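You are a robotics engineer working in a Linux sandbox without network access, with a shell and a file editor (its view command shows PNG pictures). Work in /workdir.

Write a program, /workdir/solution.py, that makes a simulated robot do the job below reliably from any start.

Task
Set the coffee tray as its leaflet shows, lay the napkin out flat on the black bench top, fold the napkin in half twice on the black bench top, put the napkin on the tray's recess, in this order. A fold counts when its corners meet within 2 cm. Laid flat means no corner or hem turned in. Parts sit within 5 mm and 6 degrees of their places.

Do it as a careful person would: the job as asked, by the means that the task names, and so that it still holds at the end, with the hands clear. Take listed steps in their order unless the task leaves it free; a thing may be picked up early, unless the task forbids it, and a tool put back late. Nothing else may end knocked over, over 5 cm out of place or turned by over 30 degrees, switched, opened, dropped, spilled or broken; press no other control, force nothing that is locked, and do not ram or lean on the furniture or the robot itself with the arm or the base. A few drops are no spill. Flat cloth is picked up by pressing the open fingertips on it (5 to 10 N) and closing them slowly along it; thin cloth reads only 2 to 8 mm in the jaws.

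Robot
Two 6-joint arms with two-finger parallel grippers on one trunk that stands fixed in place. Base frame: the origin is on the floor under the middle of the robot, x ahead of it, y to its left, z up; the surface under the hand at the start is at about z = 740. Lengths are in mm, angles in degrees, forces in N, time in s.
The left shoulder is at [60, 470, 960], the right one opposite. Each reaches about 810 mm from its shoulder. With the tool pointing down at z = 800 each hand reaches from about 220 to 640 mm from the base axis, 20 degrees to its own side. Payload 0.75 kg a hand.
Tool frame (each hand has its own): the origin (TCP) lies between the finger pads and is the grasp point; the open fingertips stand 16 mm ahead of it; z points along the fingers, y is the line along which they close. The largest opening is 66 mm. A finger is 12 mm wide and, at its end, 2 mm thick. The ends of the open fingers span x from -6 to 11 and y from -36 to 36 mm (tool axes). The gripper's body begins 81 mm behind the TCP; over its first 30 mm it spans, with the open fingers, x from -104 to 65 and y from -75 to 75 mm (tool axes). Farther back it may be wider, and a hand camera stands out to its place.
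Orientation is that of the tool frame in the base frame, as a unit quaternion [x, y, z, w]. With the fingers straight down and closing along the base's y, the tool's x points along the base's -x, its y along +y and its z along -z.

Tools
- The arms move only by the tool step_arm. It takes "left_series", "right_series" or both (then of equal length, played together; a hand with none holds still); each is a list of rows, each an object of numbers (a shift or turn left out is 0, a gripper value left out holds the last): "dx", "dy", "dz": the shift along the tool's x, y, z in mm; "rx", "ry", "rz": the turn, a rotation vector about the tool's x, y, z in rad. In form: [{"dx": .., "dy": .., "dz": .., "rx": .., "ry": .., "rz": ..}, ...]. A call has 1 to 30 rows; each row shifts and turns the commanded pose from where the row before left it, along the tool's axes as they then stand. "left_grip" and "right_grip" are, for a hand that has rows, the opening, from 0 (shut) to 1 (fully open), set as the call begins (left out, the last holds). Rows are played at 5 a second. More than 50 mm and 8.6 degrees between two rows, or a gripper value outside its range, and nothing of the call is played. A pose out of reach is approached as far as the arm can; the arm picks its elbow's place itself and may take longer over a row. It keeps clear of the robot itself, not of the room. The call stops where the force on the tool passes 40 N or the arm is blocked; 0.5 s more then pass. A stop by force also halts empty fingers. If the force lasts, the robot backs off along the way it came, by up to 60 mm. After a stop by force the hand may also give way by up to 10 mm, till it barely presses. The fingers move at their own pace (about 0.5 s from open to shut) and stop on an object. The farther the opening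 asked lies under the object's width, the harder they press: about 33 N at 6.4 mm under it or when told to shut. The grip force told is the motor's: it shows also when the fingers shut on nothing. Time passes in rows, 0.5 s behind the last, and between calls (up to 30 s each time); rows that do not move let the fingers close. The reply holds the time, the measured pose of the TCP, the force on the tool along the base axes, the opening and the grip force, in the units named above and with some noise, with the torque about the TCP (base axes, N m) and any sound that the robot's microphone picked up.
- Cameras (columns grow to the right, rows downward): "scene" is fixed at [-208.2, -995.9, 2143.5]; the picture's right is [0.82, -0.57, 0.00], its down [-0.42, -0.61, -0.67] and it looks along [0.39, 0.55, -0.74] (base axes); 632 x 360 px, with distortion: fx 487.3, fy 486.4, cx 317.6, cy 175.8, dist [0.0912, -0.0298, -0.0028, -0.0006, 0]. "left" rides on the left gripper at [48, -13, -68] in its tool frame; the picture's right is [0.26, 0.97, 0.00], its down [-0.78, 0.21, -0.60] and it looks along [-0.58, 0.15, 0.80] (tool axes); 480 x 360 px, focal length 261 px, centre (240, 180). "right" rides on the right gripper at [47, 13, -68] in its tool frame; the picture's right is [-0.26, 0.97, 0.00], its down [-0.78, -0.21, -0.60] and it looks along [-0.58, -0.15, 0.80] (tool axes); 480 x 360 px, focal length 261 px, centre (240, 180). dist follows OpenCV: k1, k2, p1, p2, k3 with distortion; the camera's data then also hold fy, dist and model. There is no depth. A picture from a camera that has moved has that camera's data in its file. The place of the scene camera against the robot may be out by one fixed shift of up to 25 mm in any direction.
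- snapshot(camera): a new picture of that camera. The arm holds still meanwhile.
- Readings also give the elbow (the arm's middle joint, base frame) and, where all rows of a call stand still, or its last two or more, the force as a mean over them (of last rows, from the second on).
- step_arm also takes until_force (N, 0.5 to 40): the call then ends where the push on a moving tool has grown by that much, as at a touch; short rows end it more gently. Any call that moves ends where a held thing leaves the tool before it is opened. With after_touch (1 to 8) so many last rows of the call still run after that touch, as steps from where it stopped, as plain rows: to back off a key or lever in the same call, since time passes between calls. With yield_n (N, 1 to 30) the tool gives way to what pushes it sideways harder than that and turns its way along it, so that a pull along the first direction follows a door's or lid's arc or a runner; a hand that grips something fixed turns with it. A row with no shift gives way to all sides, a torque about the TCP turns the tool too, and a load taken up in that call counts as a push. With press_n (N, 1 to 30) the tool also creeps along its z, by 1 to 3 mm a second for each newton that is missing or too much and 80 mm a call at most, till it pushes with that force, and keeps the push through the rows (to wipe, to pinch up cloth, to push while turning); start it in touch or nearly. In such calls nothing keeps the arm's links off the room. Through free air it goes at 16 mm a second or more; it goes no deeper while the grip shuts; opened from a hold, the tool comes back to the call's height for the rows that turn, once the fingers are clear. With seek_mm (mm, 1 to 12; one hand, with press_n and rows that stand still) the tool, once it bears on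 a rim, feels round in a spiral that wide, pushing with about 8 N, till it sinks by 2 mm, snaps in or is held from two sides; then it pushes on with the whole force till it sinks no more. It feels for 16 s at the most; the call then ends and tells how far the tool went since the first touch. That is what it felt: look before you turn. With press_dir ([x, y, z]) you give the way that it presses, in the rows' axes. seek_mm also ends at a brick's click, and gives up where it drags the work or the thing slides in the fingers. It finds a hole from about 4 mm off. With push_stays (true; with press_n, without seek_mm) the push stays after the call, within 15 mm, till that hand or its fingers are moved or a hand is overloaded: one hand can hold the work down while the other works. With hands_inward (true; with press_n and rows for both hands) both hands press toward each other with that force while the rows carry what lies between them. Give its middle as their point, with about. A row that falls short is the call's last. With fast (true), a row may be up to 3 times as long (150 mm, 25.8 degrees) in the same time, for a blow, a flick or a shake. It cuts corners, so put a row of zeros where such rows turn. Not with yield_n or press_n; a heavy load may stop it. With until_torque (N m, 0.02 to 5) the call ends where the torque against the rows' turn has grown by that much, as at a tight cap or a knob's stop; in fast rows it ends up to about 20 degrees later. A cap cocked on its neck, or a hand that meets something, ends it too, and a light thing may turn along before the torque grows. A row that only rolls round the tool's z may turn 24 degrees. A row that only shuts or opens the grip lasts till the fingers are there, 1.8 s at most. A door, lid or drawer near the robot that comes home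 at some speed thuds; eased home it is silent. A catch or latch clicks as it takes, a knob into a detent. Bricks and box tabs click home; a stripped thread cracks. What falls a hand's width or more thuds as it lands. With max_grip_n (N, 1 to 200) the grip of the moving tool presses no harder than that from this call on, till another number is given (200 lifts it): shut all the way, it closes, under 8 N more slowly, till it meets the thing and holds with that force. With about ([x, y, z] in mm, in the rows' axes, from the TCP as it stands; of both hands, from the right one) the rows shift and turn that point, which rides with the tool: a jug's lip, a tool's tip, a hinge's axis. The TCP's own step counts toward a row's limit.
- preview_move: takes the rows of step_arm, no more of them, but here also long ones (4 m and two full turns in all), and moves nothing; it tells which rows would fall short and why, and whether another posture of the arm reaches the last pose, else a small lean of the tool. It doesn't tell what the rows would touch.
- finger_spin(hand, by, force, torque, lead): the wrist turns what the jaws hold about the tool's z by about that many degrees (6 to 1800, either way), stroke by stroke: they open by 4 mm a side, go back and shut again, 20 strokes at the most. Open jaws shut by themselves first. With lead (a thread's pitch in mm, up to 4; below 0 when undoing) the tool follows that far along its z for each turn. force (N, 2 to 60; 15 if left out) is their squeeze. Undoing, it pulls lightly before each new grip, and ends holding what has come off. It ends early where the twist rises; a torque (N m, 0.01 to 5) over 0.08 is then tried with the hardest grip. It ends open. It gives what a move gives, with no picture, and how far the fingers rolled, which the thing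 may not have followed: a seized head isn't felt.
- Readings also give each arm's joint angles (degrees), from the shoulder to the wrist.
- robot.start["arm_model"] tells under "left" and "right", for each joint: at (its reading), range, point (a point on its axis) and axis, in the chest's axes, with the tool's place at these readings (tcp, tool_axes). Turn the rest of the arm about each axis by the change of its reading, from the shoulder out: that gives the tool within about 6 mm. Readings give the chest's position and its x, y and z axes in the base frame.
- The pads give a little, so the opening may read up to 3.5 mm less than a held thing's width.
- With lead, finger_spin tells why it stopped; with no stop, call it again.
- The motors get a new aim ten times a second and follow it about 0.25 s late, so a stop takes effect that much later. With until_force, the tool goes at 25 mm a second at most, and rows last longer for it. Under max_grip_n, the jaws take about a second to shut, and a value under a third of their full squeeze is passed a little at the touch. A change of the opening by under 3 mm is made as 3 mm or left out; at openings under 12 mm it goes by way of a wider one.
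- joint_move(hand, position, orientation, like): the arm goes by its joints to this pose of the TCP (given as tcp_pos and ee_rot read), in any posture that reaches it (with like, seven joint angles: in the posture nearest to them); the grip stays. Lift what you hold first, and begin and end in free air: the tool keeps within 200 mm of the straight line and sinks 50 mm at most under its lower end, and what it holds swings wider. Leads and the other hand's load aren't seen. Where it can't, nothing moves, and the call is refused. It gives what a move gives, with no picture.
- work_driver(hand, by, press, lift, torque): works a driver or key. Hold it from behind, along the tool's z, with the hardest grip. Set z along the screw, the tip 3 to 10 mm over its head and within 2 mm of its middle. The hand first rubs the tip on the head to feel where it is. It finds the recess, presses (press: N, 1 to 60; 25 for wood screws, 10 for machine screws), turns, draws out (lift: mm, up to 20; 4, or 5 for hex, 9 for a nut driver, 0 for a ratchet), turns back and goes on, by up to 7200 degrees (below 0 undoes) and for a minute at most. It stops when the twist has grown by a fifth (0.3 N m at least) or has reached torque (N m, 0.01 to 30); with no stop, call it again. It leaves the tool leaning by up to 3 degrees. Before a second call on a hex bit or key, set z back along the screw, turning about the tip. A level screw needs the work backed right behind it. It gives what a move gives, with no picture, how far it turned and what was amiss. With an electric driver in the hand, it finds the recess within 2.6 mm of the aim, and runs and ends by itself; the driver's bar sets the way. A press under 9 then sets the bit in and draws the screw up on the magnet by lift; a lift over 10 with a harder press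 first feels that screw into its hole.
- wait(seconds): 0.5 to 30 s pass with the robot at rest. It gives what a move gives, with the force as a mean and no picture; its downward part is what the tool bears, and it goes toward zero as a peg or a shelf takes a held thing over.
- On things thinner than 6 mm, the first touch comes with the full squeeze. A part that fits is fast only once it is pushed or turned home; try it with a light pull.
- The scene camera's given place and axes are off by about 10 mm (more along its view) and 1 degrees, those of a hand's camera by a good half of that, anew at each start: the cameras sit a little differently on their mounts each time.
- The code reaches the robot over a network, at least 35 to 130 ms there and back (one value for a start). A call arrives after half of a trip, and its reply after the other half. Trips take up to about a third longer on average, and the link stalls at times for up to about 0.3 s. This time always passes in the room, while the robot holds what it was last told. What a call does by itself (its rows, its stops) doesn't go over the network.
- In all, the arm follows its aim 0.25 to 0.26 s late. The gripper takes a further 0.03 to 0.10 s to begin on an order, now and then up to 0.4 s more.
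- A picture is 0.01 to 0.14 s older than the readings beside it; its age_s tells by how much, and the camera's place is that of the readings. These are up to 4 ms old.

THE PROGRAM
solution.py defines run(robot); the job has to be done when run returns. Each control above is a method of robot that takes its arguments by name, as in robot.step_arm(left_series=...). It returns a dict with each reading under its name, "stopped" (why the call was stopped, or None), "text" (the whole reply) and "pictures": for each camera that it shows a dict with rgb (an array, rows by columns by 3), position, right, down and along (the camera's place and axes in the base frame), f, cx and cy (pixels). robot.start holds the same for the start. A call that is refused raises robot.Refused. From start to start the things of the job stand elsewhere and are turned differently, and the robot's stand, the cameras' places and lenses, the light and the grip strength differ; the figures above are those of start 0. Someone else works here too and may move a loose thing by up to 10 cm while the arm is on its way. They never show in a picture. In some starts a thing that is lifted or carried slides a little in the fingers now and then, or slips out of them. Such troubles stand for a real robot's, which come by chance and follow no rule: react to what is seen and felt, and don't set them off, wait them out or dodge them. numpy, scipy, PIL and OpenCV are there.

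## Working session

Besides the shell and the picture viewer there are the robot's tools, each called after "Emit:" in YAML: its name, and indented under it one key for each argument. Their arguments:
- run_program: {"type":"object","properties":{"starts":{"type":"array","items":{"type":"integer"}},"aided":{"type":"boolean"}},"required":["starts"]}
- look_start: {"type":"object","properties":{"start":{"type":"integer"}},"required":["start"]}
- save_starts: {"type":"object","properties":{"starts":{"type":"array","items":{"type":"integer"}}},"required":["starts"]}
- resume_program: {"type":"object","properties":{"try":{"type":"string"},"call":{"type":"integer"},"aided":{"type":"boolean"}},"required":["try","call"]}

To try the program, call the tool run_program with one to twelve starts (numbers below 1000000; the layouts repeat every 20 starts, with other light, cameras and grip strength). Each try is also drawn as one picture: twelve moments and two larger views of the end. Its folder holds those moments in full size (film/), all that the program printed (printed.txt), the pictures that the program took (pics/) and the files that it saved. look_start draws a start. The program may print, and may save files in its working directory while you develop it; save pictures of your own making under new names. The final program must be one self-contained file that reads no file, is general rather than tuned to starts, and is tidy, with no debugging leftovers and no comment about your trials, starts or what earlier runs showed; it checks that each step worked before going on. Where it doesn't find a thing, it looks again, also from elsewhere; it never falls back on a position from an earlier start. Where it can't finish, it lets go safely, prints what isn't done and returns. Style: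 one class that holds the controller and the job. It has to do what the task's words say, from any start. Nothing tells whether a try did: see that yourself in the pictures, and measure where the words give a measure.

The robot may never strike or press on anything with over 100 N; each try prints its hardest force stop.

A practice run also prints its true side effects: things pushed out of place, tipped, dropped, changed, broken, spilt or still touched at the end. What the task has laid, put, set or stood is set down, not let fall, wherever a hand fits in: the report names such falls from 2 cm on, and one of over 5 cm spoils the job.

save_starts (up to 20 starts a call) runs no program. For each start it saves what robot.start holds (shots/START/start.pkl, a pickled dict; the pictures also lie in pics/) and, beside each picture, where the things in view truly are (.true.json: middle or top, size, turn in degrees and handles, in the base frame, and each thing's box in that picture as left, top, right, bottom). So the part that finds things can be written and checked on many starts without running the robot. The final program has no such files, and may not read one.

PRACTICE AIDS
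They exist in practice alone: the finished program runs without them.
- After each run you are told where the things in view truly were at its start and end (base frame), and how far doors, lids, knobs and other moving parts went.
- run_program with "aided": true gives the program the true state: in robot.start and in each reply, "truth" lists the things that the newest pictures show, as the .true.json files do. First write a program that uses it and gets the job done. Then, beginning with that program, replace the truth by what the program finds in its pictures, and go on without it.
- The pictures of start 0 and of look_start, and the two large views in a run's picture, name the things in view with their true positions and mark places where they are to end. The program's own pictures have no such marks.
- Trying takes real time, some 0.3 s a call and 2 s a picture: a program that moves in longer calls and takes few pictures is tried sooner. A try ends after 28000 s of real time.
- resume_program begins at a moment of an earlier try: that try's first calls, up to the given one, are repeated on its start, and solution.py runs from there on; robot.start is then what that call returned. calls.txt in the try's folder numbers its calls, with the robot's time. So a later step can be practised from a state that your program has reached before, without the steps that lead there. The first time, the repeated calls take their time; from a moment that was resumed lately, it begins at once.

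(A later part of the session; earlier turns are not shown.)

```bash
cd /workdir; cat src/60_cloth.py src/65_spread.py
```

```text
    # ---------------------------------------------------------------- handling cloth

    def tip(self, hand):
        position, axes = self.pose(hand)
        return position + axes @ TIP

    def leaning(self, hand, tip, heading):
        """Tool pose with the fingertips at or near `tip`, leaning no more than the reach and the hand's slant ask for."""
        least = self.slant[hand]
        outward = heading if least else bearing(tip - self.shoulder(hand))
        roll = np.clip(outward - heading, -162, 162)
        for short in np.arange(0.0, 300.0, 5.0):
            near = tip - short * direction(outward)
            for lean in sorted(np.arange(least or -40.0, 95.0), key=abs) if short == 0 else np.arange(20.0, 95.0, 3.0):
                axes = tool_axes(outward, lean) @ turn("z", roll)
                q = self.joints_for(hand, near - axes @ TIP, axes)
                if q[1] < JOINT_HIGH[1] - 3 and 32 < q[2] < 150 and 16 < q[4] < 112:
                    if lean < 20 or self.clearance(near - axes @ TIP, axes, 0) > 10:
                        return near - axes @ TIP, axes
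                    break
        return tip - axes @ TIP, axes

    def steady(self, paths):
        """Smooths joint paths over a hanging cloth's period, so that they do not set it swinging."""
        weights = np.convolve(np.full(5, 0.2), np.full(4, 0.25))
        padded = {hand: np.array([self.joints(hand)] * 7 + path + path[-1:] * 7) for hand, path in paths.items()}
        return {hand: list(np.stack([np.convolve(q, weights, "valid") for q in path.T], 1)) for hand, path in padded.items()}

    def carry(self, ways, step=26.0, **options):
        """Leads one hand or both along waypoints, each a point and the bearing in which the held cloth leaves it."""
        marks = {}
        for hand, way in ways.items():
            rows = [np.r_[self.tip(hand), self.heading[hand]]]
            for point, inward in way:
                heading = rows[-1][3] + wrap(inward + self.twist[hand] - rows[-1][3])
                roll = heading - bearing(point - self.shoulder(hand))
                rows.append(np.r_[point, heading - 360 * np.sign(roll) * (abs(roll) > 205)])
            marks[hand] = np.array(rows)
        moves = np.array([np.diff(m, axis=0) for m in marks.values()])
        counts = np.maximum(length(moves[..., :3]) / step, np.abs(moves[..., 3]) / 7.0).max(0)
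        times = np.concatenate([k + np.arange(1, n + 1) / n for k, n in enumerate(np.ceil(counts + 1e-6))])
        paths = {}
        for hand, m in marks.items():
            samples = np.stack([np.interp(times, np.arange(len(m)), column) for column in m.T], 1)
            first = self.pose(hand)[1]
            rest = spin_vector(self.leaning(hand, m[0, :3], m[0, 3])[1].T @ first)
            paths[hand] = []
            for t, row in zip(times, samples):
                position, axes = self.leaning(hand, row[:3], row[3])
                tip, axes = position + axes @ TIP, axes @ spin(rest * max(0.0, 1 - t))
                paths[hand].append(self.joints_for(hand, tip - axes @ TIP, axes))
            self.heading[hand] = m[-1, 3]
        return self.follow(self.steady(paths), **options)

    def pivot(self, hand, axes):
        """Turns the tool about its fingertips."""
        tip, start = self.tip(hand), self.pose(hand)[1]
        rotation = spin_vector(axes @ start.T)
        turns = [spin(k * rotation) @ start for k in np.linspace(0, 1, int(length(rotation) / 7) + 2)[1:]]
        return self.follow({hand: [self.joints_for(hand, tip - now @ TIP, now) for now in turns]}, rest=3)

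    def pinch_pose(self, hand, point, line):
        """Heading and tool orientation, with level jaws, that reach a point on the bench; nearly along `line`."""
        outward = bearing(point - self.shoulder(hand))
        best = None
        for change in sorted(range(-90, 91, 6), key=abs):
            way = outward + wrap(line + change - outward, 180)
            for tilt in sorted(range(self.slant[hand] or -45, 52, 3), key=abs):
                axes = tool_axes(way, tilt)
                if all(self.reaches(hand, point + [0, 0, z] - axes @ TIP, axes, 3) for z in (0, 30)):
                    cost = abs(tilt) + 0.5 * abs(change)
                    if best is not None and cost >= best[0]:
                        break
                    at = point - axes @ TIP
                    if self.clearance(at, axes, 46, (), point[2] > BENCH_Z + 3) > 5 and self.room_beside(hand, at, axes) > 15:
                        best = cost, way, axes
        return best and best[1:]

    def hover(self, hand, point, axes, gap, height=12.0):
        """Brings the fingertips down to just over a point on the bench."""
        at = point - axes @ TIP
        if length((self.tip(hand) - point)[:2]) > 60 or length(spin_vector(self.pose(hand)[1].T @ axes)) > 25:
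            self.swing_to(hand, at + 50 * UP - 30 * axes[:, 2], axes, gap=gap)
        self.line_to(hand, at + (height + 14) * UP, axes, gap=gap)
        self.line_to(hand, at + (height + 1) * UP, axes, step=8, rest=2)
        self.settle(hand, at + height * UP, axes, TIP, within=(2.0, max(1.0, height / 3), 1.0), tries=4)

    def touch_down(self, hand, point, axes, gap, force):
        """Presses the fingertips on a point of the cloth."""
        self.hover(hand, point, axes, gap)
        self.line_to(hand, point + 3 * UP - axes @ TIP, axes, step=5)
        return self.bear_down(hand, force, point[2] + 2)

    def slide(self, hand, shift, force=0.0, step=10.0, **options):
        """Moves the fingertips level by `shift`, bearing down with the given force."""
        start = self.pose(hand)
        path = self.straight(hand, start, (start[0] + shift, start[1]), step)
        return self.follow({hand: [q + self.give(hand, q, -force * UP) for q in path]}, **options)

    def pinch(self, hand, point, inward, gap=36.0, press=6.0):
        """Presses the open fingertips on the cloth and closes them slowly; tells whether they hold it.

        The pleat that they raise runs along the bearing `inward`.
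        """
        pose = self.pinch_pose(hand, point, inward)
        if pose is None:
            return False
        self.heading[hand], axes = pose
        self.twist[hand] = wrap(pose[0] - inward)
        self.touch_down(hand, point, axes, gap, press)
        say = lambda tag: self.log(tag, hand, self.gap[hand], self.tip(hand) - point, self.reply[hand + "_ft_force"], round(inward), round(self.heading[hand]), round(np.degrees(np.arccos(-axes[2, 2])))) #DEV
        say("press") #DEV
        self.set_gap(hand, 0, max_grip_n=7)
        self.set_gap(hand, 0, max_grip_n=200)
        say("firm") #DEV
        return self.holds_cloth(hand)

    def holds_cloth(self, hand):
        return 0.7 < self.gap[hand] < 15

    def let_go(self, hand, gap=36.0):
        """Opens the fingers and draws them off the cloth."""
        self.set_gap(hand, gap)
        position, axes = self.pose(hand)
        self.line_to(hand, position + [0, 0, 50] - 30 * axes[:, 2])

    def ease_off(self, hands, gap=36.0):
        """Lets go on the bench: the fingertips press as they open, which spreads their pleat again."""
        for hand in hands:
            self.bear_down(hand, 3.0, BENCH_Z + 4)
            self.set_gap(hand, gap)
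        for hand in hands:
            position, axes = self.pose(hand)
            self.line_to(hand, position + 20 * UP - 5 * axes[:, 2], step=8)
            self.line_to(hand, position + 35 * UP - 60 * axes[:, 2])

    def put_down(self):
        """Sets down what either hand still holds of the napkin, and takes the right hand out of the way."""
        if self.gap["left"] > 20 > self.gap["right"]:
            self.park("left")
        if self.gap["right"] < 20:
            self.let_go("right")
        self.park("right")
        if self.gap["left"] < 20:
            if self.tip("left")[2] > BENCH_Z + 25 and self.holds_cloth("left"):
                u, v, _ = self.tip("left") - self.on_bench(0, 0)
                place = self.on_bench(np.clip(u + 30, 120, 300), np.clip(v, 120, 300), 14)
                self.carry({"left": [(place, self.heading["left"] - self.twist["left"])]})
            self.let_go("left")

    def drag(self, point, shift, skim=0.0, hand="left"):
        """Draws the napkin along by the shut fingertips, which first skim up to `point` over it."""
        way = unit(shift)
        poses = [self.pinch_pose(hand, place, bearing(way)) for place in (point - skim * way, point + shift)]
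        if None in poses:
            return False
        self.heading[hand], axes = max(poses, key=lambda pose: pose[1][2, 2])
        self.hover(hand, point - skim * way, axes, 0, 4.0 if skim else 12.0)
        self.line_to(hand, point + 3 * UP - axes @ TIP, axes, step=10, rest=1)
        self.bear_down(hand, 4.0, point[2] + 2)
        self.slide(hand, shift, 4.0, rest=1)
        self.line_to(hand, self.pose(hand)[0] + 45 * UP)
        return True

    def shift_napkin(self, outline, shift, hand="left", floor=BENCH_Z):
        """Draws the napkin along by the edge that leads, in line with its middle so that it does not turn."""
        offsets = outline.points - outline.middle
        edge = outline.points[np.argmax(unit(offsets) @ unit(shift))]
        return self.drag(at_height(edge, floor) - 22 * unit(shift), shift, hand=hand)

    # ---------------------------------------------------------------- taking hold of the napkin

    @staticmethod
    def corner_flaw(corner):
        """How unlike a true, flat corner of the napkin a corner of its outline is."""
        return min(abs(corner.angle - 89) + 3 * corner.blunt + 0.4 * max(0, 90 - min(corner.runs)), 70)

    @staticmethod
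    def hold_point(corner, deeper=0.0):
        """Where both fingers land on the cloth at a corner."""
        return corner.tip + (np.clip(28 / np.tan(np.radians(corner.angle / 2)), 28, 36) + deeper) * corner.inward

    def within_reach(self, hand, corner, askew=90.0):
        pose = self.pinch_pose(hand, self.hold_point(corner), bearing(corner.inward))
        return pose is not None and abs(wrap(pose[0] - bearing(corner.inward), 180)) <= askew

    def corner_near(self, outline, spot):
        return min(self.napkin_corners(outline), key=lambda c: length(c.tip - spot) + self.corner_flaw(c), default=None)

    def take_corner(self, hand, place):
        """Looks at a place from near by, and pinches the napkin at the corner that lies there."""
        for attempt in range(3):
            outline = self.outline_near(hand, place, 270 + 30 * attempt)
            corners = [c for c in self.napkin_corners(outline) if length(c.tip - place) < 45] if outline else []
            corners = [c for c in corners if self.within_reach(hand, c)]
            if corners:
                corner = min(corners, key=lambda c: length(c.tip - place) + 0.3 * self.corner_flaw(c))
                place = corner.tip
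                self.log("corner", hand, (corner.tip - self.on_bench(0, 0))[:2].round(), round(corner.angle), corner.runs, round(self.corner_flaw(corner))) #DEV
                if self.pinch(hand, self.hold_point(corner, 4.0 * attempt), bearing(corner.inward), 36 + 4 * attempt, 6 + attempt):
                    return True
                self.let_go(hand)
        return False

    def present(self, outline):
        """Shifts the napkin until the right hand can pinch its near right corner; gives the outline then, or None."""
        for _ in range(4):
            corner = self.corner_near(outline, self.on_bench(0, 20))
            if corner is None:
                return None
            nearest = self.to_tray(outline.points, self.bench)[:, 0].min() - BENCH_FREE[0, 0]
            if nearest > -8 and self.within_reach("right", corner, 40):
                return outline
            shift = self.on_bench(15, 25) - corner.tip
            shift[0] = max(shift[0], 5 - nearest)
            self.log("present", shift.round()) #DEV
            if not self.shift_napkin(outline, shift):
                return None
            outline = self.survey_napkin()
        return None

    def take_two_corners(self, outline, toward):
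        """Pinches the near right corner with the right hand, and with the left the corner that lies that way from it."""
        first = self.corner_near(outline, self.on_bench(0, 20))
        second = self.corner_near(outline, first.tip + NAPKIN * direction(toward))
        if not 150 < length(second.tip - first.tip) < NAPKIN + 25:
            return False
        self.use("right")
        return self.take_corner("right", first.tip) and self.take_corner("left", second.tip)

    def take_hem(self, outline):
        """Pinches a hem a little beside a corner with the left hand, so that the napkin will hang askew."""
        holds = [(200.0, outline.middle, -45.0)]
        for corner, k in itertools.product(self.napkin_corners(outline), (0, 1)):
            beside = np.clip(corner.runs[k] - 15, 55, 130)
            inward = np.cross(UP, corner.sides[k]) * (1 - 2 * k)
            edge = outline.points[(corner.index + (1 - 2 * k) * int(beside)) % len(outline.points)]
            holds.append((self.corner_flaw(corner) + max(100 - beside, 0) * 0.7, edge + 15 * inward, bearing(inward)))
        holds = [hold for hold in sorted(holds, key=lambda hold: hold[0]) if self.pinch_pose("left", *hold[1:])]
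        for cost, point, inward in holds[:3]:
            self.log("hem", round(cost), (point - self.on_bench(0, 0))[:2].round()); self.tell("from", point) #DEV
            if self.pinch("left", point, inward):
                return True
            self.let_go("left")
        return False

    def trail_out(self, spot, drop):
        """Lifts the napkin by the left hand and lays it out at length from `spot`, given how far it hangs down."""
        start, inward = self.tip("left"), self.heading["left"] - self.twist["left"]
        stroke = ((15, drop + 70), (0, drop + 30), (0, drop - 35), (65, drop - 45), (drop + 15, 25), (drop + 30, 15))
        rise = [(start + 70 * UP, inward), (at_height(0.5 * (start + self.on_bench(140, 160)), BENCH_Z + 420), 220)]
        self.carry({"left": rise + [(spot + run * direction(40) + z * UP, 220) for run, z in stroke]}, rest=1)
        return self.holds_cloth("left")

    def find_tail(self):
        """The corner that trails farthest behind the left hand."""
        outline = self.outline_near("right", self.on_bench(90, 85), 330)
        if outline is None:
            return None
        head = at_height(self.tip("left"), BENCH_Z)
        end = outline.points[np.argmax(length(outline.points - head))]
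        tails = [c for c in self.napkin_corners(outline) if length(c.tip - head) > length(end - head) - 35]
        return min(tails, key=lambda c: self.corner_flaw(c) - 0.5 * length(c.tip - head),
                   default=Record(tip=end, angle=120.0, inward=unit(head - end)))

    def take_tail(self):
        """Trails the napkin out until its lowest corner lies where the right hand can pinch it."""
        spot, drop, goal = self.on_bench(-5, 5), 345.0, self.on_bench(25, 30)
        for attempt in range(3):
            tail = self.trail_out(spot, drop) and self.find_tail()
            for _ in range(2):
                if not tail or self.within_reach("right", tail, 50) or (goal - tail.tip)[:2].max() < 0:
                    break
                self.carry({"left": [(self.tip("left") + np.maximum(goal - tail.tip, 0) + 10 * direction(40), 220)]})
                tail = self.find_tail()
            if not tail:
                return False
            seen = length((self.tip("left") - tail.tip)[:2])
            self.log("tail", (tail.tip - self.on_bench(0, 0))[:2].round(), round(seen), round(tail.angle)); self.tell("tail", tail.tip) #DEV
            if not 270 < seen < 395:
                return False
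            for deeper in (0.0, 8.0) if self.within_reach("right", tail, 50) else ():
                if self.pinch("right", self.hold_point(tail, deeper), bearing(tail.inward), 38 + deeper, 7):
                    return True
                self.let_go("right")
            self.park("right")
            spot, drop = spot + 0.6 * np.cross(direction(40), goal - tail.tip)[2] * direction(130), seen
        return False

    # ---------------------------------------------------------------- laying the napkin flat

    def hoist(self, spacing, stroke, splay):
        """Lifts the napkin with both hands and leads them abreast through a stroke of distances and heights.

        The cloth leaves each hand at the angle `splay` from the line between them, toward the far side.
        """
        left, right = self.tip("left"), self.tip("right")
        marks = [(u, 55 + spacing / 2, z, 90.0) for u, z in stroke]
        first = np.r_[(0.5 * (left + right) - self.on_bench(0, 0))[:2], marks[0][2], 90 + wrap(bearing(left - right) - 90)]
        marks[:1] = np.linspace(first, marks[0], 2 + int(abs(first[3] - 90) / 25))
        self.carry({hand: [(self.on_bench(u, v, z) - side * spacing / 2 * direction(line), line + 90 - side * (90 + splay))
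                           for u, v, z, line in marks] for hand, side in SIDE.items()}, rest=1)
        return all(map(self.holds_cloth, SIDE))

    def hem_spacing(self):
        """How far apart the hands may go with the corners that they hold."""
        return min(246.0, length(self.tip("left") - self.tip("right")) + 50)

    def lay_toward(self, spacing):
        """Lays the napkin down toward the robot, by the two corners that the hands hold."""
        self.log("LAY toward", round(spacing), self.gap) #DEV
        return self.hoist(spacing, ((300, 325), (375, 300), (375, 295), (375, 290), (325, 240), (85, 12), (50, 4)), 45.0)

    def lay_away(self):
        """Lays the napkin down away from the robot and lets go, so that its free hem comes to lie nearest."""
        spacing = self.hem_spacing()
        self.log("LAY away", round(spacing), self.gap) #DEV
        if self.hoist(spacing, ((60, 325), (0, 305), (0, 300), (0, 295), (50, 240), (165, 125), (210, 85)), -35.0):
            self.let_go("right")
            self.carry({"left": [(self.on_bench(280, 55 + spacing, 6), 235)]})
            self.let_go("left")

    def open_out(self, outline):
        """From any state: hangs the napkin by a hem, takes its lowest corner, then the next one, and lays it away."""
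        if not (self.take_hem(outline) and self.take_tail()
                and self.lay_toward(np.clip(length(self.tip("left") - self.tip("right")) - 15, 240, 290))):
            return
        self.let_go("left")
        held = at_height(self.tip("right"), BENCH_Z)
        corners = [c for c in self.napkin_corners(self.survey_napkin()) if 120 < length(c.tip - held) < 310 and self.corner_flaw(c) < 45]
        if corners and self.take_corner("left", min(corners, key=lambda c: bearing(c.tip - held)).tip):
            self.lay_away()

    def faults(self, outline):
        """For each corner from the near right one anticlockwise, and the hem after it: above 1 where it is not flat."""
        tips, corners = self.frame_of(outline).tips, []
        hems = length(np.roll(tips, -1, 0) - tips)
        local = outline.points[:, None] - tips
        along = unit(np.roll(tips, -1, 0) - tips)
        inside, share = np.cross(along, local)[..., 2], np.sum(along * local, -1) / hems
        sags = np.where((inside < 70) & (share > 0.25) & (share < 0.75), inside, 0).max(0)
        for tip in tips:
            corner = self.corner_near(outline, tip)
            corners.append(max(abs(corner.angle - 89) / 14, corner.blunt / 6) if corner and length(corner.tip - tip) < 15 else 3.0)
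        self.log("faults %.2f" % outline.share, np.round(corners, 1), hems.round(), sags.round(), length(tips[:2] - tips[2:]).round()) #DEV
        return np.array(corners), np.maximum((NAPKIN - hems) / 16, sags / 9)

    def smooth_out(self, outline):
        """Draws the napkin's corners outward one by one; gives its outline, and whether it lies flat."""
        drawn, best, idle = np.zeros(4), 0.0, 0
        while True:
            corners, hems = self.faults(outline)
            edges = self.to_tray(outline.points, self.bench)[:, :2].min(0) - BENCH_FREE[0]
            if max(*corners, *hems) < 1 and outline.share > 0.94 and edges.min() > -3:
                return outline, True
            best, idle = (outline.share, 0) if outline.share > best + 0.01 else (best, idle + 1)
            if idle > (3 if best > 0.92 else 1):
                return outline, False
            frame = self.frame_of(outline)
            ends = self.to_tray(frame.tips + 20 * frame.outward, self.bench)[:, :2] - BENCH_FREE[0]
            cramped = (ends.min(1) < 2) | (ends[:, 1] > 375)
            short = (np.sqrt(2) * NAPKIN - length(frame.tips - np.roll(frame.tips, 2, 0))) / 15
            need = np.minimum(corners, 3) + 0.5 * (hems + np.roll(hems, 1)) + short
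            k = int(np.argmax(need - 1.5 * drawn))
            k = next((j % 4 for j in (k, k + 2, k + 1, k + 3) if not cramped[j % 4]), k)
            drawn[k] += 1
            self.log("DRAG", k, need.round(1), cramped * 1) #DEV
            self.drag(frame.tips[k] - 18 * frame.outward[k], 26 * frame.outward[k], 30.0)
            outline = self.survey_napkin()

    def lay_flat(self):
        """Works the napkin until it lies flat, and gives its outline.

        Corners that have hung free lie clean, so the napkin is laid away from the robot and back by turns.
        """
        lays, fresh = 0, True
        for attempt in range(24):
            self.put_down()
            outline = self.survey_napkin()
            self.mark("c%d" % self.robot.n, lays=lays, fresh=fresh) #DEV
            if outline.share > (0.9 if fresh else 0.8):
                outline, flat = self.smooth_out(outline)
                if flat:
                    return outline
            ready = outline.share > 0.55 and lays < 5 and self.present(outline)
            if not ready:
                self.open_out(self.survey_napkin() if outline.share > 0.55 else outline)
                lays, fresh = 0, True
                continue
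            lays += 1
            flaws = [self.corner_flaw(self.corner_near(ready, tip)) for tip in self.frame_of(ready).tips]
            self.log("flaws", np.round(flaws), lays, fresh) #DEV
            if fresh and max(flaws[0], flaws[3]) < 50:
                if self.take_two_corners(ready, 90) and self.lay_toward(self.hem_spacing()):
                    self.ease_off(SIDE)
                fresh = False
            elif self.take_two_corners(ready, 90 if flaws[3] < flaws[1] + 20 else 0):
                self.lay_away()
                fresh = True
            else:
                lays += 1
        raise self.Trouble("the napkin could not be laid flat")
```

```bash
cd /workdir; cat src/70_fold.py src/80_dev.py src/90_run.py exp/common.py exp/n1.py; cat dev/lib.py
```

```text
    # ---------------------------------------------------------------- folding

    def lower_corners(self):
        """The left and right corner that lie on the bench under the held half, as the left hand sees them; or None."""
        held, corners = self.tip("left"), []
        for heading, lean, outward in ((-110, 8, 135), (-58, -27, 225)):
            self.pivot("left", spin(lean * direction(-15)) @ tool_axes(heading))
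            self.heading["left"] = heading
            outline = self.napkin_outline([self.napkin_view(self.snap("left"))], reach_over=15.0)
            if outline is None:
                return None
            ahead = np.where(outline.points[:, 0] < held[0] - 50, outline.points @ direction(outward), -np.inf)
            index = int(ahead.argmax())
            self.draw("laid", outline, marks=[outline.points[index]]) #DEV
            if not outline.sighted[(index + np.arange(-8, 9)) % len(ahead)].all():
                return None
            corners.append(outline.points[index] + 2 * direction(outward))
        self.tell("view", self.on_bench(0, 0)); self.log("lower", (np.array(corners) - self.on_bench(0, 0))[:, :2].round().tolist(), round(length(corners[0] - corners[1]))) #DEV
        return corners

    def fold_once(self, spacing=250.0):
        """Folds the napkin, held by its near corners, by laying down its lower half and turning back over it."""
        for attempt, splay in enumerate((45.0, 25.0, 60.0)):
            if not self.hoist(spacing, ((50, 200), (0, 305), (0, 300), (0, 295), (50, 240), (165, 125)), splay):
                return False
            corners = self.lower_corners()
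            if corners and abs(length(corners[0] - corners[1]) - NAPKIN) < 18 + 5 * attempt:
                break
        else:
            corners = None
        self.mark("view%d" % self.robot.n) #DEV
        if corners is None:
            if self.lay_toward(spacing):
                self.ease_off(SIDE)
            return False
        middle, line = np.mean(corners, 0), bearing(corners[0] - corners[1])
        for stroke, step in ((((125, 115), (100, 92), (75, 70)), 26.0), (((60, 58), (45, 45), (32, 20), (27, 7)), 14.0)):
            self.carry({hand: [(middle + back * direction(line - 90) - side * spacing / 2 * direction(line) + z * UP,
                                line - 90 + 45 * side) for back, z in stroke] for hand, side in SIDE.items()}, step, rest=2)
        self.tell("down", self.on_bench(0, 0)) #DEV
        held = all(map(self.holds_cloth, SIDE))
        self.ease_off(SIDE)
        return held

    def folded_to(self, outline, size):
        """Whether an outline is a clean rectangle of this size."""
        frame = self.frame_of(outline)
        missing = length(frame.corners - frame.tips)
        self.log("SHAPE", frame.size.round(), missing.round(), "fill %.3f" % (outline.share * NAPKIN ** 2 / frame.size.prod()), "turn", round(bearing(frame.axes[0])), "true", self.corner_gaps()) #DEV
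        return bool(np.all(np.abs(frame.size - size) < 14) and missing.max() < 22)

    def fold_again(self, outline):
        """Folds the strip in half: lifted by its middle line, its halves hang side by side and are laid down together."""
        frame = self.frame_of(outline)
        point, way = frame.middle + [-10, 3] @ frame.axes, bearing(frame.axes[0])
        if not self.pinch("left", point, way, getattr(self, "gap2", 56), 7):
            return False
        self.tell("mid", self.on_bench(0, 0)) #DEV
        stroke = ((330, 190), (250, 124), (80, 15), (50, 8))
        self.carry({"left": [(point + 120 * UP, way), (point + 190 * UP, way), (self.on_bench(120, *stroke[0]), 0)]}, rest=2)
        self.tell("hang", self.on_bench(0, 0)) #DEV
        self.carry({"left": [(self.on_bench(120, v, z), 0) for v, z in stroke[1:]]}, rest=2)
        held = self.holds_cloth("left")
        self.let_go("left")
        return held

    def fold_twice(self, outline):
        """Folds the flat napkin twice; gives its outline then, or None where a fold has gone amiss."""
        outline = self.present(outline)
        if not (outline and self.take_two_corners(outline, 90) and self.fold_once()):
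            return None
        self.put_down()
        self.mark("f1_%d" % self.robot.n) #DEV
        outline = self.folded_outline("left", self.on_bench(110, 180), 350)
        if not (self.folded_to(outline, (NAPKIN / 2, NAPKIN)) and self.fold_again(outline)):
            return None
        self.mark("f2_%d" % self.robot.n) #DEV
        outline = self.folded_outline("left", self.on_bench(125, 120), 270)
        self.look_down("left", self.frame_of(outline).corners[3] + [20, -20, 0], 170) #DEV
        return outline if self.folded_to(outline, NAPKIN / 2) else None

    # ---------------------------------------------------------------- the napkin's way to the tray

    def lift_to_recess(self, hand, outline):
        """Takes the folded napkin by the crease that faces the tray, and draws it over the rim into the recess."""
        frame = self.frame_of(outline)
        back, crease, left = frame.axes[1], bearing(frame.axes[0]), direction(90 + self.estimate[TRAY_POSE][2])
        point = frame.middle - (frame.size[1] / 2 - 20) * back
        goal = self.on_tray([RECESS_U, -36.0, RECESS_Z])
        if not self.pinch(hand, point, crease, 40, 10):
            self.let_go(hand)
            return
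        way = bearing(left) - 90
        self.carry({hand: [(point + 30 * UP - 10 * back, crease), (point + 50 * UP - 35 * back, crease),
                           (goal + 70 * left + 42 * UP, way)]}, rest=1)
        self.carry({hand: [(goal + 15 * left + 20 * UP, way), (goal + 10 * UP, way)]}, step=14, rest=2)
        self.let_go(hand)

    def put_in_recess(self, outline):
        """Brings the folded napkin to the middle of the recess; tells whether it lies there, still folded."""
        middle = self.on_tray([RECESS_U, 0.0, RECESS_Z])
        hand = "left" if length((middle - self.shoulder("left"))[:2]) < 670 else "right"
        for attempt in range(5):
            self.use(hand)
            off = self.to_tray(outline.middle)[:2] - [RECESS_U, 0.0]
            self.log("OFF", off.round()) #DEV
            if length(off) < 14 + 2 * attempt:
                return True
            if off[1] > TRAY_HALF[1] - 30:
                self.lift_to_recess(hand, outline)
            else:
                self.shift_napkin(outline, at_height(middle - outline.middle, 0), hand, RECESS_Z)
            outline = self.folded_outline(hand, middle, 280)
            if not self.folded_to(outline, NAPKIN / 2):
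                return False
        return False

    def do_napkin(self):
        """Lays the napkin flat, folds it and puts it on the tray, beginning anew where a step goes amiss."""
        for attempt in range(5):
            self.done = [step for step in self.done if step in PARTS]
            outline = self.lay_flat()
            self.done.append("flat")
            self.mark("flat%d" % self.robot.n) #DEV
            outline = self.fold_twice(outline)
            if outline:
                self.done.append("folded")
                if self.put_in_recess(outline):
                    self.done.append("placed")
                    return
        raise self.Trouble("the napkin's folds did not come out")

    # ---------------------------------------------------------------- the whole job

    def leave(self):
        """Sets down whatever the hands still hold, and takes them clear."""
        for hand in SIDE:
            if 15 < self.gap[hand] < OPENING - 4 and self.reply[hand + "_gripper_force"] > 5:
                self.line_to(hand, at_height(self.pose(hand)[0], BENCH_Z + 15), step=6, until_force=12)
                self.release(hand, OPENING)
        if self.estimate[TRAY_POSE].any():
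            self.put_down()
        self.park("left")

    def work(self):
        """Does the job, and prints how it stands."""
        try:
            self.locate_tray()
            for hand in SIDE:
                self.calibrate_arm(hand)
                self.park(hand)
            self.set_tray()
            self.do_napkin()
        except (self.Trouble, self.robot.Refused) as trouble:
            print("Stopped:", trouble)
        self.leave()
        steps = {**{name: "setting the " + name for name in PARTS}, "flat": "laying the napkin flat",
                 "folded": "folding the napkin", "placed": "putting the napkin on the recess"}
        undone = [words for step, words in steps.items() if step not in self.done]
        print("Not done: %s." % ", ".join(undone) if undone else "The tray is set, and the folded napkin lies on its recess.")
    def log(self, *a): #DEV
        print("%6.1f #%d" % (self.reply.get("time_s", 0), getattr(self.robot, "n", 0)), *a, file=open("log.txt", "a")) #DEV
    def peek(self, tag, camera="scene"): #DEV
        r = self.robot.snapshot(camera=camera) #DEV
        cv2.imwrite("peek_%03d_%s.png" % (self.robot.n, tag), np.asarray(r["pictures"][camera]["rgb"])[..., ::-1]) #DEV
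        for t in r.get("truth") or []: #DEV
            if t["name"] == "napkin": self.log("TRUTH", tag, np.array(t["own_corners"]).astype(int).tolist(), t["lies_open"], t["top_z"]) #DEV
    def mark(self, tag, **extra): #DEV
        save(self, self.robot, tag, **extra) #DEV
    def draw(self, tag, outline, corners=(), marks=()): #DEV
        im, grid = self.picture #DEV
        im = np.where(im[..., 1:2] > 0, self.mosaic[..., ::-1] * 1.3, 0).clip(0, 255).astype(np.uint8).copy() #DEV
        px = lambda p: tuple(int(round(v)) for v in (self.to_tray(p) - self.to_tray(grid[0, 0]))[1::-1]) #DEV
        for p, s in zip(outline.points[::3], outline.sighted[::3]) if outline else (): cv2.circle(im, px(p), 0, (0, 255, 0) if s else (255, 0, 255)) #DEV
        for k in corners: #DEV
            cv2.line(im, px(k.tip), px(k.tip + 22 * k.inward), (255, 255, 0)) #DEV
            cv2.putText(im, "%d %d/%d" % (k.angle, *k.runs), px(k.tip), 0, 0.45, (255, 255, 255)) #DEV
        for p in marks: cv2.circle(im, px(p), 3, (255, 0, 0), -1) #DEV
        cv2.imwrite("map_%03d_%s.png" % (self.robot.n, tag), im) #DEV
    def truth(self, name="napkin"): #DEV
        return next((t for t in self.reply.get("truth") or [] if name in t["name"]), None) #DEV
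    def tell(self, tag, origin=(0, 0, 0)): #DEV
        t = self.truth() #DEV
        if t: self.log("TRUTH", tag, (np.array(t["own_corners"]) - origin).astype(int).tolist(), t["lies_open"], t["top_z"]) #DEV
    def true_part(self, name): #DEV
        LONG = dict(glass='small water glass', dish='brass candle dish', pumpkin='mini pumpkin', pot='red sugar pot', jug='little cream jug', saucer='little saucer', cup='green coffee cup', lid='wooden sugar lid', candle='night light candle') #DEV
        t, tray = self.truth(LONG[name]), self.truth("oak coffee tray") #DEV
        if tray: self.true_tray = tray #DEV
        if not t or not hasattr(self, "true_tray"): return None #DEV
        yaw = t["yaw"] + {"jug": 180, "pumpkin": 90}.get(name, 0) #DEV
        c = np.array([*t["centre"][:2], t["foot_top_z"][0]]) - (8.5 * direction(yaw) if name == "cup" else 0) #DEV
        ty = wrap(self.true_tray["yaw"], 90) #DEV
        return self.on_tray(self.to_tray(c, [*self.true_tray["centre"][:2], ty])), yaw - ty + self.estimate[36], t["tilt"] #DEV
    def miss_of(self, part): #DEV
        t = self.true_part(part.name) #DEV
        return t and "%s y%s t%d" % ((t[0] - part.foot).round(1), "" if part.yaw is None else round(wrap(t[1] - part.yaw, PARTS[part.name].period)), t[2]) #DEV
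    def check_parts(self): #DEV
        for n, p in self.parts.items(): #DEV
            t = self.true_part(n) #DEV
            if t and (length(t[0] - p.foot) > 4.5 or t[2] > 3): self.log("!! OFF", n, self.miss_of(p)) #DEV
    def corner_gaps(self): #DEV
        t = self.truth() #DEV
        if t: C = np.array(t["own_corners"]); return sorted(round(length(a - b)) for a, b in itertools.combinations(C, 2)) #DEV


def run(robot):
    CoffeeTrayJob(robot).work()
class X:
    def __init__(s,J,robot): s.J=J; s.robot=robot; s.ty=round((J.estimate[35]+72)/100)*100-72
    def W(s,p):
        "truth -> calibrated world"
        return s.J.on_tray(np.array(p,float)-[460,s.ty,0])
    def C(s):
        C=s.W(s.J.truth()['own_corners']); C[:,2]=740; return C
    def look(s,tag):
        J=s.J; o=J.survey_napkin(); K=J.napkin_corners(o); J.draw(tag,o,K); J.tell(tag); J.log('area',round(o.area/290**2,3)); return o
    def spread(s,a,way,roll=0,force=4,h='left'):
        J=s.J; d=direction(way); hd,R=J.pinch_pose(h,a+30*d,way+90 if abs(wrap(way+90-bearing(a-J.shoulder(h))))<90 else way-90); J.heading[h]=hd
        R=spin(roll*np.cross(d,UP))@R
        J.touch_down(h,a,R,4,force); t0=J.tip(h); f0=J.reply[h+'_ft_force']
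        J.slide(h,30*d,force,gap=66,rest=2); J.log('spread',hd,t0-a,f0,J.tip(h)-a-30*d,J.reply[h+'_ft_force'])
        J.line_to(h,J.pose(h)[0]+[0,0,50]); J.tell('spread')
    def iron(s,a,way,run,z=3,h='left',gap=0):
        J=s.J; d=direction(way); hd,R=J.pinch_pose(h,a+run*d,way+90 if abs(wrap(way+90-bearing(a-J.shoulder(h))))<90 else way-90); J.heading[h]=hd
        J.hover(h,a,R,gap,z); t0=J.tip(h); J.slide(h,run*d); J.log('iron',hd,t0-a,J.tip(h)-a-run*d,J.reply[h+'_ft_force'])
        J.line_to(h,J.pose(h)[0]+[0,0,50]); J.tell('iron')
    def fold(s,holds,way,landing,trail,half=145,pitch=30,gap=40,press=7):
        J=s.J
        for h,p in holds.items():
            ok=J.pinch(h,p,way if abs(wrap(way-bearing(p-J.shoulder(h))))<90 else way+180,gap,press)
        tips={h:J.tip(h) for h in holds}; R0={h:J.pose(h)[1] for h in holds}; m=at_height(np.mean(list(tips.values()),0),740); t=direction(trail)
        P=lambda c,z,pi:{h:(at_height(c+tips[h]-m,740+z),spin(pi*np.cross(t,UP))@R0[h]) for h in holds}
        st=[P(m,half+20,0),P(landing+t*(half+45),half+10,0)]
        J.lead({h:[w[h] for w in st] for h in holds},15); J.tell('hang'); J.peek('hang'); J.log(J.gap)
        st=[P(landing+t*(half+10),half-25,pitch/3),P(landing+t*30,10,pitch),P(landing,5,pitch)]
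        J.lead({h:[w[h] for w in st] for h in holds},15,rest=2); J.tell('laid')
        for h in holds:
            J.set_gap(h,14); p,R=J.pose(h); J.line_to(h,p-30*R[:,2]+5*UP,step=10); J.line_to(h,p-40*R[:,2]+70*UP)
        J.park('right')
    def anchor(s,h,p,force=10,gap=0):
        J=s.J; hd,R=J.pinch_pose(h,p,bearing(p-J.shoulder(h))); J.heading[h]=hd; J.touch_down(h,p,R,gap,force)
    def wipe(s,a,b,force=4,gap=44,h='left',auto=False,turn_=0):
        J=s.J; way=bearing(b-a)+turn_; way=way if abs(wrap(way-bearing(a-J.shoulder(h))))<90 else way-180
        P=[J.pinch_pose(h,p,way) for p in (a,b)]; hd,R=max([p for p in P if p],key=lambda p:p[1][2,2]); J.heading[h]=hd
        J.touch_down(h,a,R,gap,force); 
        if auto:
            J.slide(h,at_height(b-a,0),0,step=14,press_n=force,press_dir=(-R[2]).tolist()); J.command[h]=J.reading[h]; J.adrift.add(h)
        else: J.slide(h,at_height(b-a,0),force,step=14)
        J.log('wipe',round(hd),J.tip(h)-b,J.reply[h+'_ft_force'],'anchor',J.tip('right'))
        J.line_to(h,J.pose(h)[0]+[0,0,50]); J.tell('wipe')
    def pair(s,pts,sp,v=175,**k):
        J=s.J
        return J.carry({h:[(J.on_bench(u,v-side*sp/2,z),45.0*side) for u,z in pts] for h,side in SIDE.items()},**k)
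    def shake(s,vec,pattern,n):
        J=s.J; kw={}
        for h in SIDE:
            R=J.command[h][1]; d=R.T@np.array(vec,float)
            kw[h+'_series']=[dict(dx=float(d[0]*p),dy=float(d[1]*p),dz=float(d[2]*p)) for p in pattern*n]
        t=J.reply['time_s']; J.note(s.robot.step_arm(fast=True,**kw)); J.log('shake',round(J.reply['time_s']-t,1),J.reply['stopped'],J.gap,[k for k in J.reply if 'reach' in k])
    def lay(s,tag,sp=222):
        s.pair([(200,330),(355,292)],sp); s.pair([(290,255),(45,4),(25,4)],sp); s.J.tell(tag); s.J.peek(tag,'left')
    def plough(s,a,way,run,pull=25,z=3,gap=66,turn_=0,force=4,h='left'):
        "skim from a along way, then press and drag on"
        J=s.J; d=direction(way); w=way+turn_; w=w if abs(wrap(w-bearing(a-J.shoulder(h))))<90 else w+180
        P=[J.pinch_pose(h,p,w) for p in (a,a+(run+pull)*d)]; hd,R=max([p for p in P if p],key=lambda p:p[1][2,2]); J.heading[h]=hd
        J.hover(h,a,R,gap,z); t0=J.tip(h)-a
        if run: J.line_to(h,a+run*d+z*UP-R@TIP,R,step=10,rest=1)
        t1=J.tip(h)-a-run*d
        if pull: J.bear_down(h,force,742); J.slide(h,pull*d,force,rest=1)
        J.log('plough',round(hd),t0.round(),t1.round(),(J.tip(h)-a-(run+pull)*d).round(),J.truth()['lies_open'],J.truth()['top_z'])
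        J.line_to(h,J.pose(h)[0]+[0,0,45])
    def axes_at(s,h,p,heading,least=20,pitch=0):
        J=s.J
        for t in range(least,80,2):
            R=turn('y',-pitch)@tool_axes(heading,t)
            if J.reaches(h,p-R@TIP,R,3): return R
        return None
    def grab(s,h,p,heading,least=20,gap=36,press=6):
        J=s.J; R=s.axes_at(h,p,heading,least); J.heading[h]=heading
        J.touch_down(h,p,R,gap,press); t=J.tip(h)-p
        J.set_gap(h,0,max_grip_n=7); J.set_gap(h,0,max_grip_n=200); J.log('grab',h,round(np.degrees(np.arccos(-R[2,2]))),t.round(1),J.gap[h]); return J.holds_cloth(h)
    def go(s,pts,sp,v=175,least=20,step=20,**k):
        "pts: (u,z[,pitch]); hands keep headings +-90"
        J=s.J; W={h:[] for h in SIDE}
        for u,z,*pi in pts:
            for h,side in SIDE.items():
                p=J.on_bench(u,v-side*sp/2,z)
                c=[(abs(q-(pi or [0])[0])+np.degrees(np.arccos(-R[2,2])),q,R) for q in range(-30,70,5) for R in [s.axes_at(h,p,90*side,least,q)] if R is not None]
                W[h].append((p,min(c,key=lambda c:c[0]+abs(c[1]-(pi or [0])[0])*.2)[2]))
        return J.lead(W,step,**k)
    def ungrab(s,gap=40,force=3):
        J=s.J
        for h in SIDE:
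            if force: J.bear_down(h,force,742)
            J.set_gap(h,gap)
        for h in SIDE:
            p,R=J.pose(h); J.line_to(h,p+25*UP,step=8); J.line_to(h,p+50*UP-30*R[:,2])
    def hem_grab(s,inside,side_in=12,gap=36):
        J=s.J; C=s.C(); o=np.argsort(C[:,0])[:2]; a,b=C[o[np.argsort(C[o,1])]]; d=unit(b-a); n=np.cross(d,UP)
        s.grab('right',a+side_in*d+inside*n,bearing(d),gap=gap); s.grab('left',b-side_in*d+inside*n,bearing(-d),gap=gap)
        s.sp=length(J.tip('left')-J.tip('right')); J.tell('held'); return s.sp
    def tc(s): return s.W(s.J.truth()['own_corners'])
    def uv(s,tag):
        J=s.J; o=J.on_bench(0,0); t=J.truth(); J.log(tag,(s.tc()-o).round().astype(int).tolist(),t['lies_open'],t['top_z']-740,'tips',[(J.tip(h)-o).round().astype(int).tolist() for h in('right','left')],[J.gap[h] for h in('right','left')])
    def lean_axes(s,h,p,heading):
        J=s.J; pos,R=J.leaning(h,p,heading); return pos+R@TIP,R
    def path(s,pts,heads,step=20,**k):
        "pts: list of {hand: point}"
        return s.J.lead({h:[s.lean_axes(h,p[h],heads[h]) for p in pts] for h in pts[0]},step,**k)
    def two(s,u,z,sp,v=175): return {h:s.J.on_bench(u,v-side*sp/2,z) for h,side in SIDE.items()}
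    def mid_grab(s,off=0,side_in=16,gap=36,least=0):
        J=s.J; C=s.C(); o=np.argsort(C[:,1]); a,b=C[o[:2]].mean(0),C[o[2:]].mean(0); d=unit(b-a); n=np.cross(d,UP)
        s.grab('left',b-side_in*d+off*n,bearing(-d),least,gap); s.uv('l')
        C=s.C(); a=C[o[:2]].mean(0); s.grab('right',a+side_in*d+off*n,bearing(d),least,gap); s.uv('held')
        return length(J.tip('left')-J.tip('right'))
    def miss(s,tag):
        C=s.tc(); o=np.argsort(C[:,1]); s.J.log(tag,'MISS',[(C[a]-C[b]).round().tolist() for a,b in((0,3),(1,2))])
    def off(s,gap=14):
        J=s.J
        for h in SIDE:
            if J.gap[h]<12:
                J.set_gap(h,gap); p,A=J.pose(h); J.line_to(h,p-30*A[:,2]+5*UP,step=10); J.line_to(h,p-40*A[:,2]+60*UP)
def begin(robot):
    "calibrated job with virtual parts"
    import os
    robot=Rec(robot)
    if os.environ.get('DRY'):
        J,_=restore(CoffeeTrayJob,robot,*os.environ['DRY'].split())
    else:
        J=CoffeeTrayJob(robot); J.locate_tray()
        for h in SIDE: J.calibrate_arm(h); J.park(h)
        J.done=list(PARTS); J.parts={n:J.place_of(n) for n in PARTS}; J.mark('cal')
    return J,X(J,robot)
def variant():
    import os
    L=open('/workdir/dev/queue.txt').read().split('\n')
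    if not os.environ.get('DRY'): open('/workdir/dev/queue.txt','w').write('\n'.join(L[1:]))
    return L[0].split()
def spread4(x,tag):
    C=x.tc(); x.uv(tag); x.J.log(tag,'SPREAD',round(max(length(a-b) for a in C for b in C)))
exec(open('/workdir/exp/common.py').read())
class Budget(Exception): pass
LIMIT=[430]
_put_down=CoffeeTrayJob.put_down
def put_down(J):
    if J.robot.n>LIMIT[0]: raise Budget()
    _put_down(J)
CoffeeTrayJob.put_down=put_down
def run(robot):
    import traceback
    J,x=begin(robot); J.gap2=(50,56)[int(abs(robot.start['left_tcp_pos'][0])*10)%2]; J.log('TY',x.ty,'gap2',J.gap2)
    try: J.do_napkin(); J.log('RESULT done')
    except Budget: J.log('RESULT budget')
    except Exception: J.log('RESULT',traceback.format_exc()[-600:])
    LIMIT[0]=9999; J.leave()
import numpy as np, pickle, time
from scipy.spatial.transform import Rotation as Rot
class Rec:
    """wraps robot and records calls"""
    def __init__(s, robot):
        s.r=robot; s.Refused=robot.Refused; s.start=robot.start; s.f=open('log.pkl','wb'); s.n=0
        pickle.dump(('start',{},robot.start),s.f); s.f.flush()
    def __getattr__(s,name):
        fn=getattr(s.r,name)
        def call(**kw):
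            rep=fn(**kw); s.n+=1
            pickle.dump((name,kw,{k:v for k,v in rep.items()}),s.f); s.f.flush()
            return rep
        return call
    def note(s,tag,**kw):
        pickle.dump(('note',dict(tag=tag,**kw),{}),s.f); s.f.flush()
def load(p):
    out=[]
    with open(p,'rb') as f:
        while True:
            try: out.append(pickle.load(f))
            except EOFError: break
    return out
DOWN=np.array([[-1,0,0],[0,1,0],[0,0,-1.]])
def Rz(d): return Rot.from_euler('z',d,degrees=True).as_matrix()
def Ry(d): return Rot.from_euler('y',d,degrees=True).as_matrix()
def Rx(d): return Rot.from_euler('x',d,degrees=True).as_matrix()
def pose(r,h): return np.array(r[h+'_tcp_pos'],float), Rot.from_quat(r[h+'_ee_rot']).as_matrix()
def rows_between(p0,R0,p1,R1,step=40,ang=7.5):
    rv=Rot.from_matrix(R0.T@R1).as_rotvec()
    n=int(max(1,np.ceil(np.linalg.norm(p1-p0)/step),np.ceil(np.degrees(np.linalg.norm(rv))/ang)))
    rows=[];R=R0
    for i in range(n):
        d=R.T@(p1-p0)/n
        rows.append(dict(dx=d[0],dy=d[1],dz=d[2],rx=rv[0]/n,ry=rv[1]/n,rz=rv[2]/n))
        R=R@Rot.from_rotvec(rv/n).as_matrix()
    return [{k:float(v) for k,v in r.items()} for r in rows]
SG={'left':-1,'right':1}
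def rx(a): c,s=np.cos(a),np.sin(a); return np.array([[1,0,0],[0,c,-s],[0,s,c]])
def ry(a): c,s=np.cos(a),np.sin(a); return np.array([[c,0,s],[0,1,0],[-s,0,c]])
def rz(a): c,s=np.cos(a),np.sin(a); return np.array([[c,-s,0],[s,c,0],[0,0,1]])
def shoulder(h): return np.array([60,-470*SG[h],960.])
def fk(h,q):
    """q: 6 joint angles in degrees"""
    s=SG[h]; q=np.radians(q)
    R=rz(s*q[0])@ry(q[1]); p=shoulder(h)+R@[60,0,300.]
    R=R@ry(q[2]); p=p+R@[0,0,300.]
    R=R@rz(s*q[3])@ry(q[4])@rz(s*q[5])
    return p+R@[0,0,200.],R
def ik(h,p,R):
    s=SG[h]; w=p-200*R[:,2]-shoulder(h)
    d=np.linalg.norm(w); L1=np.hypot(60,300); L2=300
    c=(d*d-L1*L1-L2*L2)/(2*L1*L2)
    if abs(c)>1: return None
    e=np.arccos(c); off=np.arctan2(60,300)
    hd=np.arctan2(w[1],w[0]); a=np.arctan2(np.hypot(w[0],w[1]),w[2])-np.arctan2(L2*np.sin(e),L1+L2*np.cos(e))
    q2=a-off; q3=e+off
    M=(rz(hd)@ry(q2+q3)).T@R
    q5=np.arccos(np.clip(M[2,2],-1,1)); q4=np.arctan2(M[1,2],M[0,2]); q6=np.arctan2(M[2,1],-M[2,0])
    return np.degrees([s*hd,q2,q3,s*q4,q5,s*q6])
def q6(r,h): return np.delete(np.array(r[h+'_joint angles'],float),2)
class Arms:
    def __init__(s,robot):
        s.robot=robot; s.r=robot.start
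        s.cmd={h:pose(s.r,h) for h in SG}
        s.cam={}
        for h in SG:
            p,R=pose(s.r,h); c=s.r['pictures'][h]
            s.cam[h]=(R.T@(c['position']-p),R.T@np.stack([c['right'],c['down'],c['along']],1))
    def go(s,h,p,R,grip=None,**kw):
        p=np.array(p,float)
        rows=rows_between(*s.cmd[h],p,R)
        return s.play(h,rows,p,R,grip,**kw)
    def play(s,h,rows,p,R,grip=None,**kw):
        for i in range(0,len(rows),30):
            a={h+'_series':rows[i:i+30]}
            if grip is not None: a[h+'_grip']=grip
            s.r=s.robot.step_arm(**a,**kw)
            if s.r['stopped']: print('stopped',s.r['stopped'])
        s.cmd[h]=(p,R); return s.r
    def goq(s,h,p,R,grip=None):
        p=np.array(p,float)
        q0=ik(h,*s.cmd[h]); q1=ik(h,p,R)
        if q1 is None: print('no ik',p); return None
        n=int(max(2,np.ceil(np.abs(q1-q0).max()/5)))
        rows=[];a=s.cmd[h]
        for i in range(1,n+1):
            b=fk(h,q0+(q1-q0)*i/n); rows+=rows_between(*a,*b,step=49,ang=8.5); a=b
        return s.play(h,rows,p,R,grip)
    def snap(s,c):
        s.r=s.robot.snapshot(camera=c); return s.r['pictures'][c]
    def aim(s,h,target,dist,R):
        """tool position so that camera axis hits target at dist"""
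        cp,cR=s.cam[h]
        return np.array(target,float)-dist*(R@cR[:,2])-R@cp
def tool(yaw,tilt=0,flip=False):
    return Rz(yaw)@Ry(-tilt)@DOWN@(Rz(180) if flip else np.eye(3))
def save(J,robot,tag,**extra):
    st={k:v for k,v in J.__dict__.items() if k not in('robot','reply','picture','mosaic','skins')}
    pickle.dump((st,extra),open(f'ck_{tag}.pkl','wb')); robot.note('ck',est=J.estimate,cov=J.covariance,mount=J.mount); J.log('CHECKPOINT',tag,'call',robot.n)
def restore(cls,robot,run,tag,n=0):
    J=cls.__new__(cls); st,extra=pickle.load(open(f'/workdir/runs/{run}/ck_{tag}.pkl','rb')); J.friction={h:np.zeros((2,6)) for h in SG}; J.adrift=set(); J.skins={}; J.sightings=[]; J.done=[]; J.parts={}; J.trace=[]; J.heading={}; J.twist={}; J.slant={h:0 for h in SG}; J.__dict__.update(st); J.robot=robot; J.reply=robot.start; robot.n=n
    robot.note('ck',est=J.estimate,cov=J.covariance,mount=J.mount); return J,extra
```

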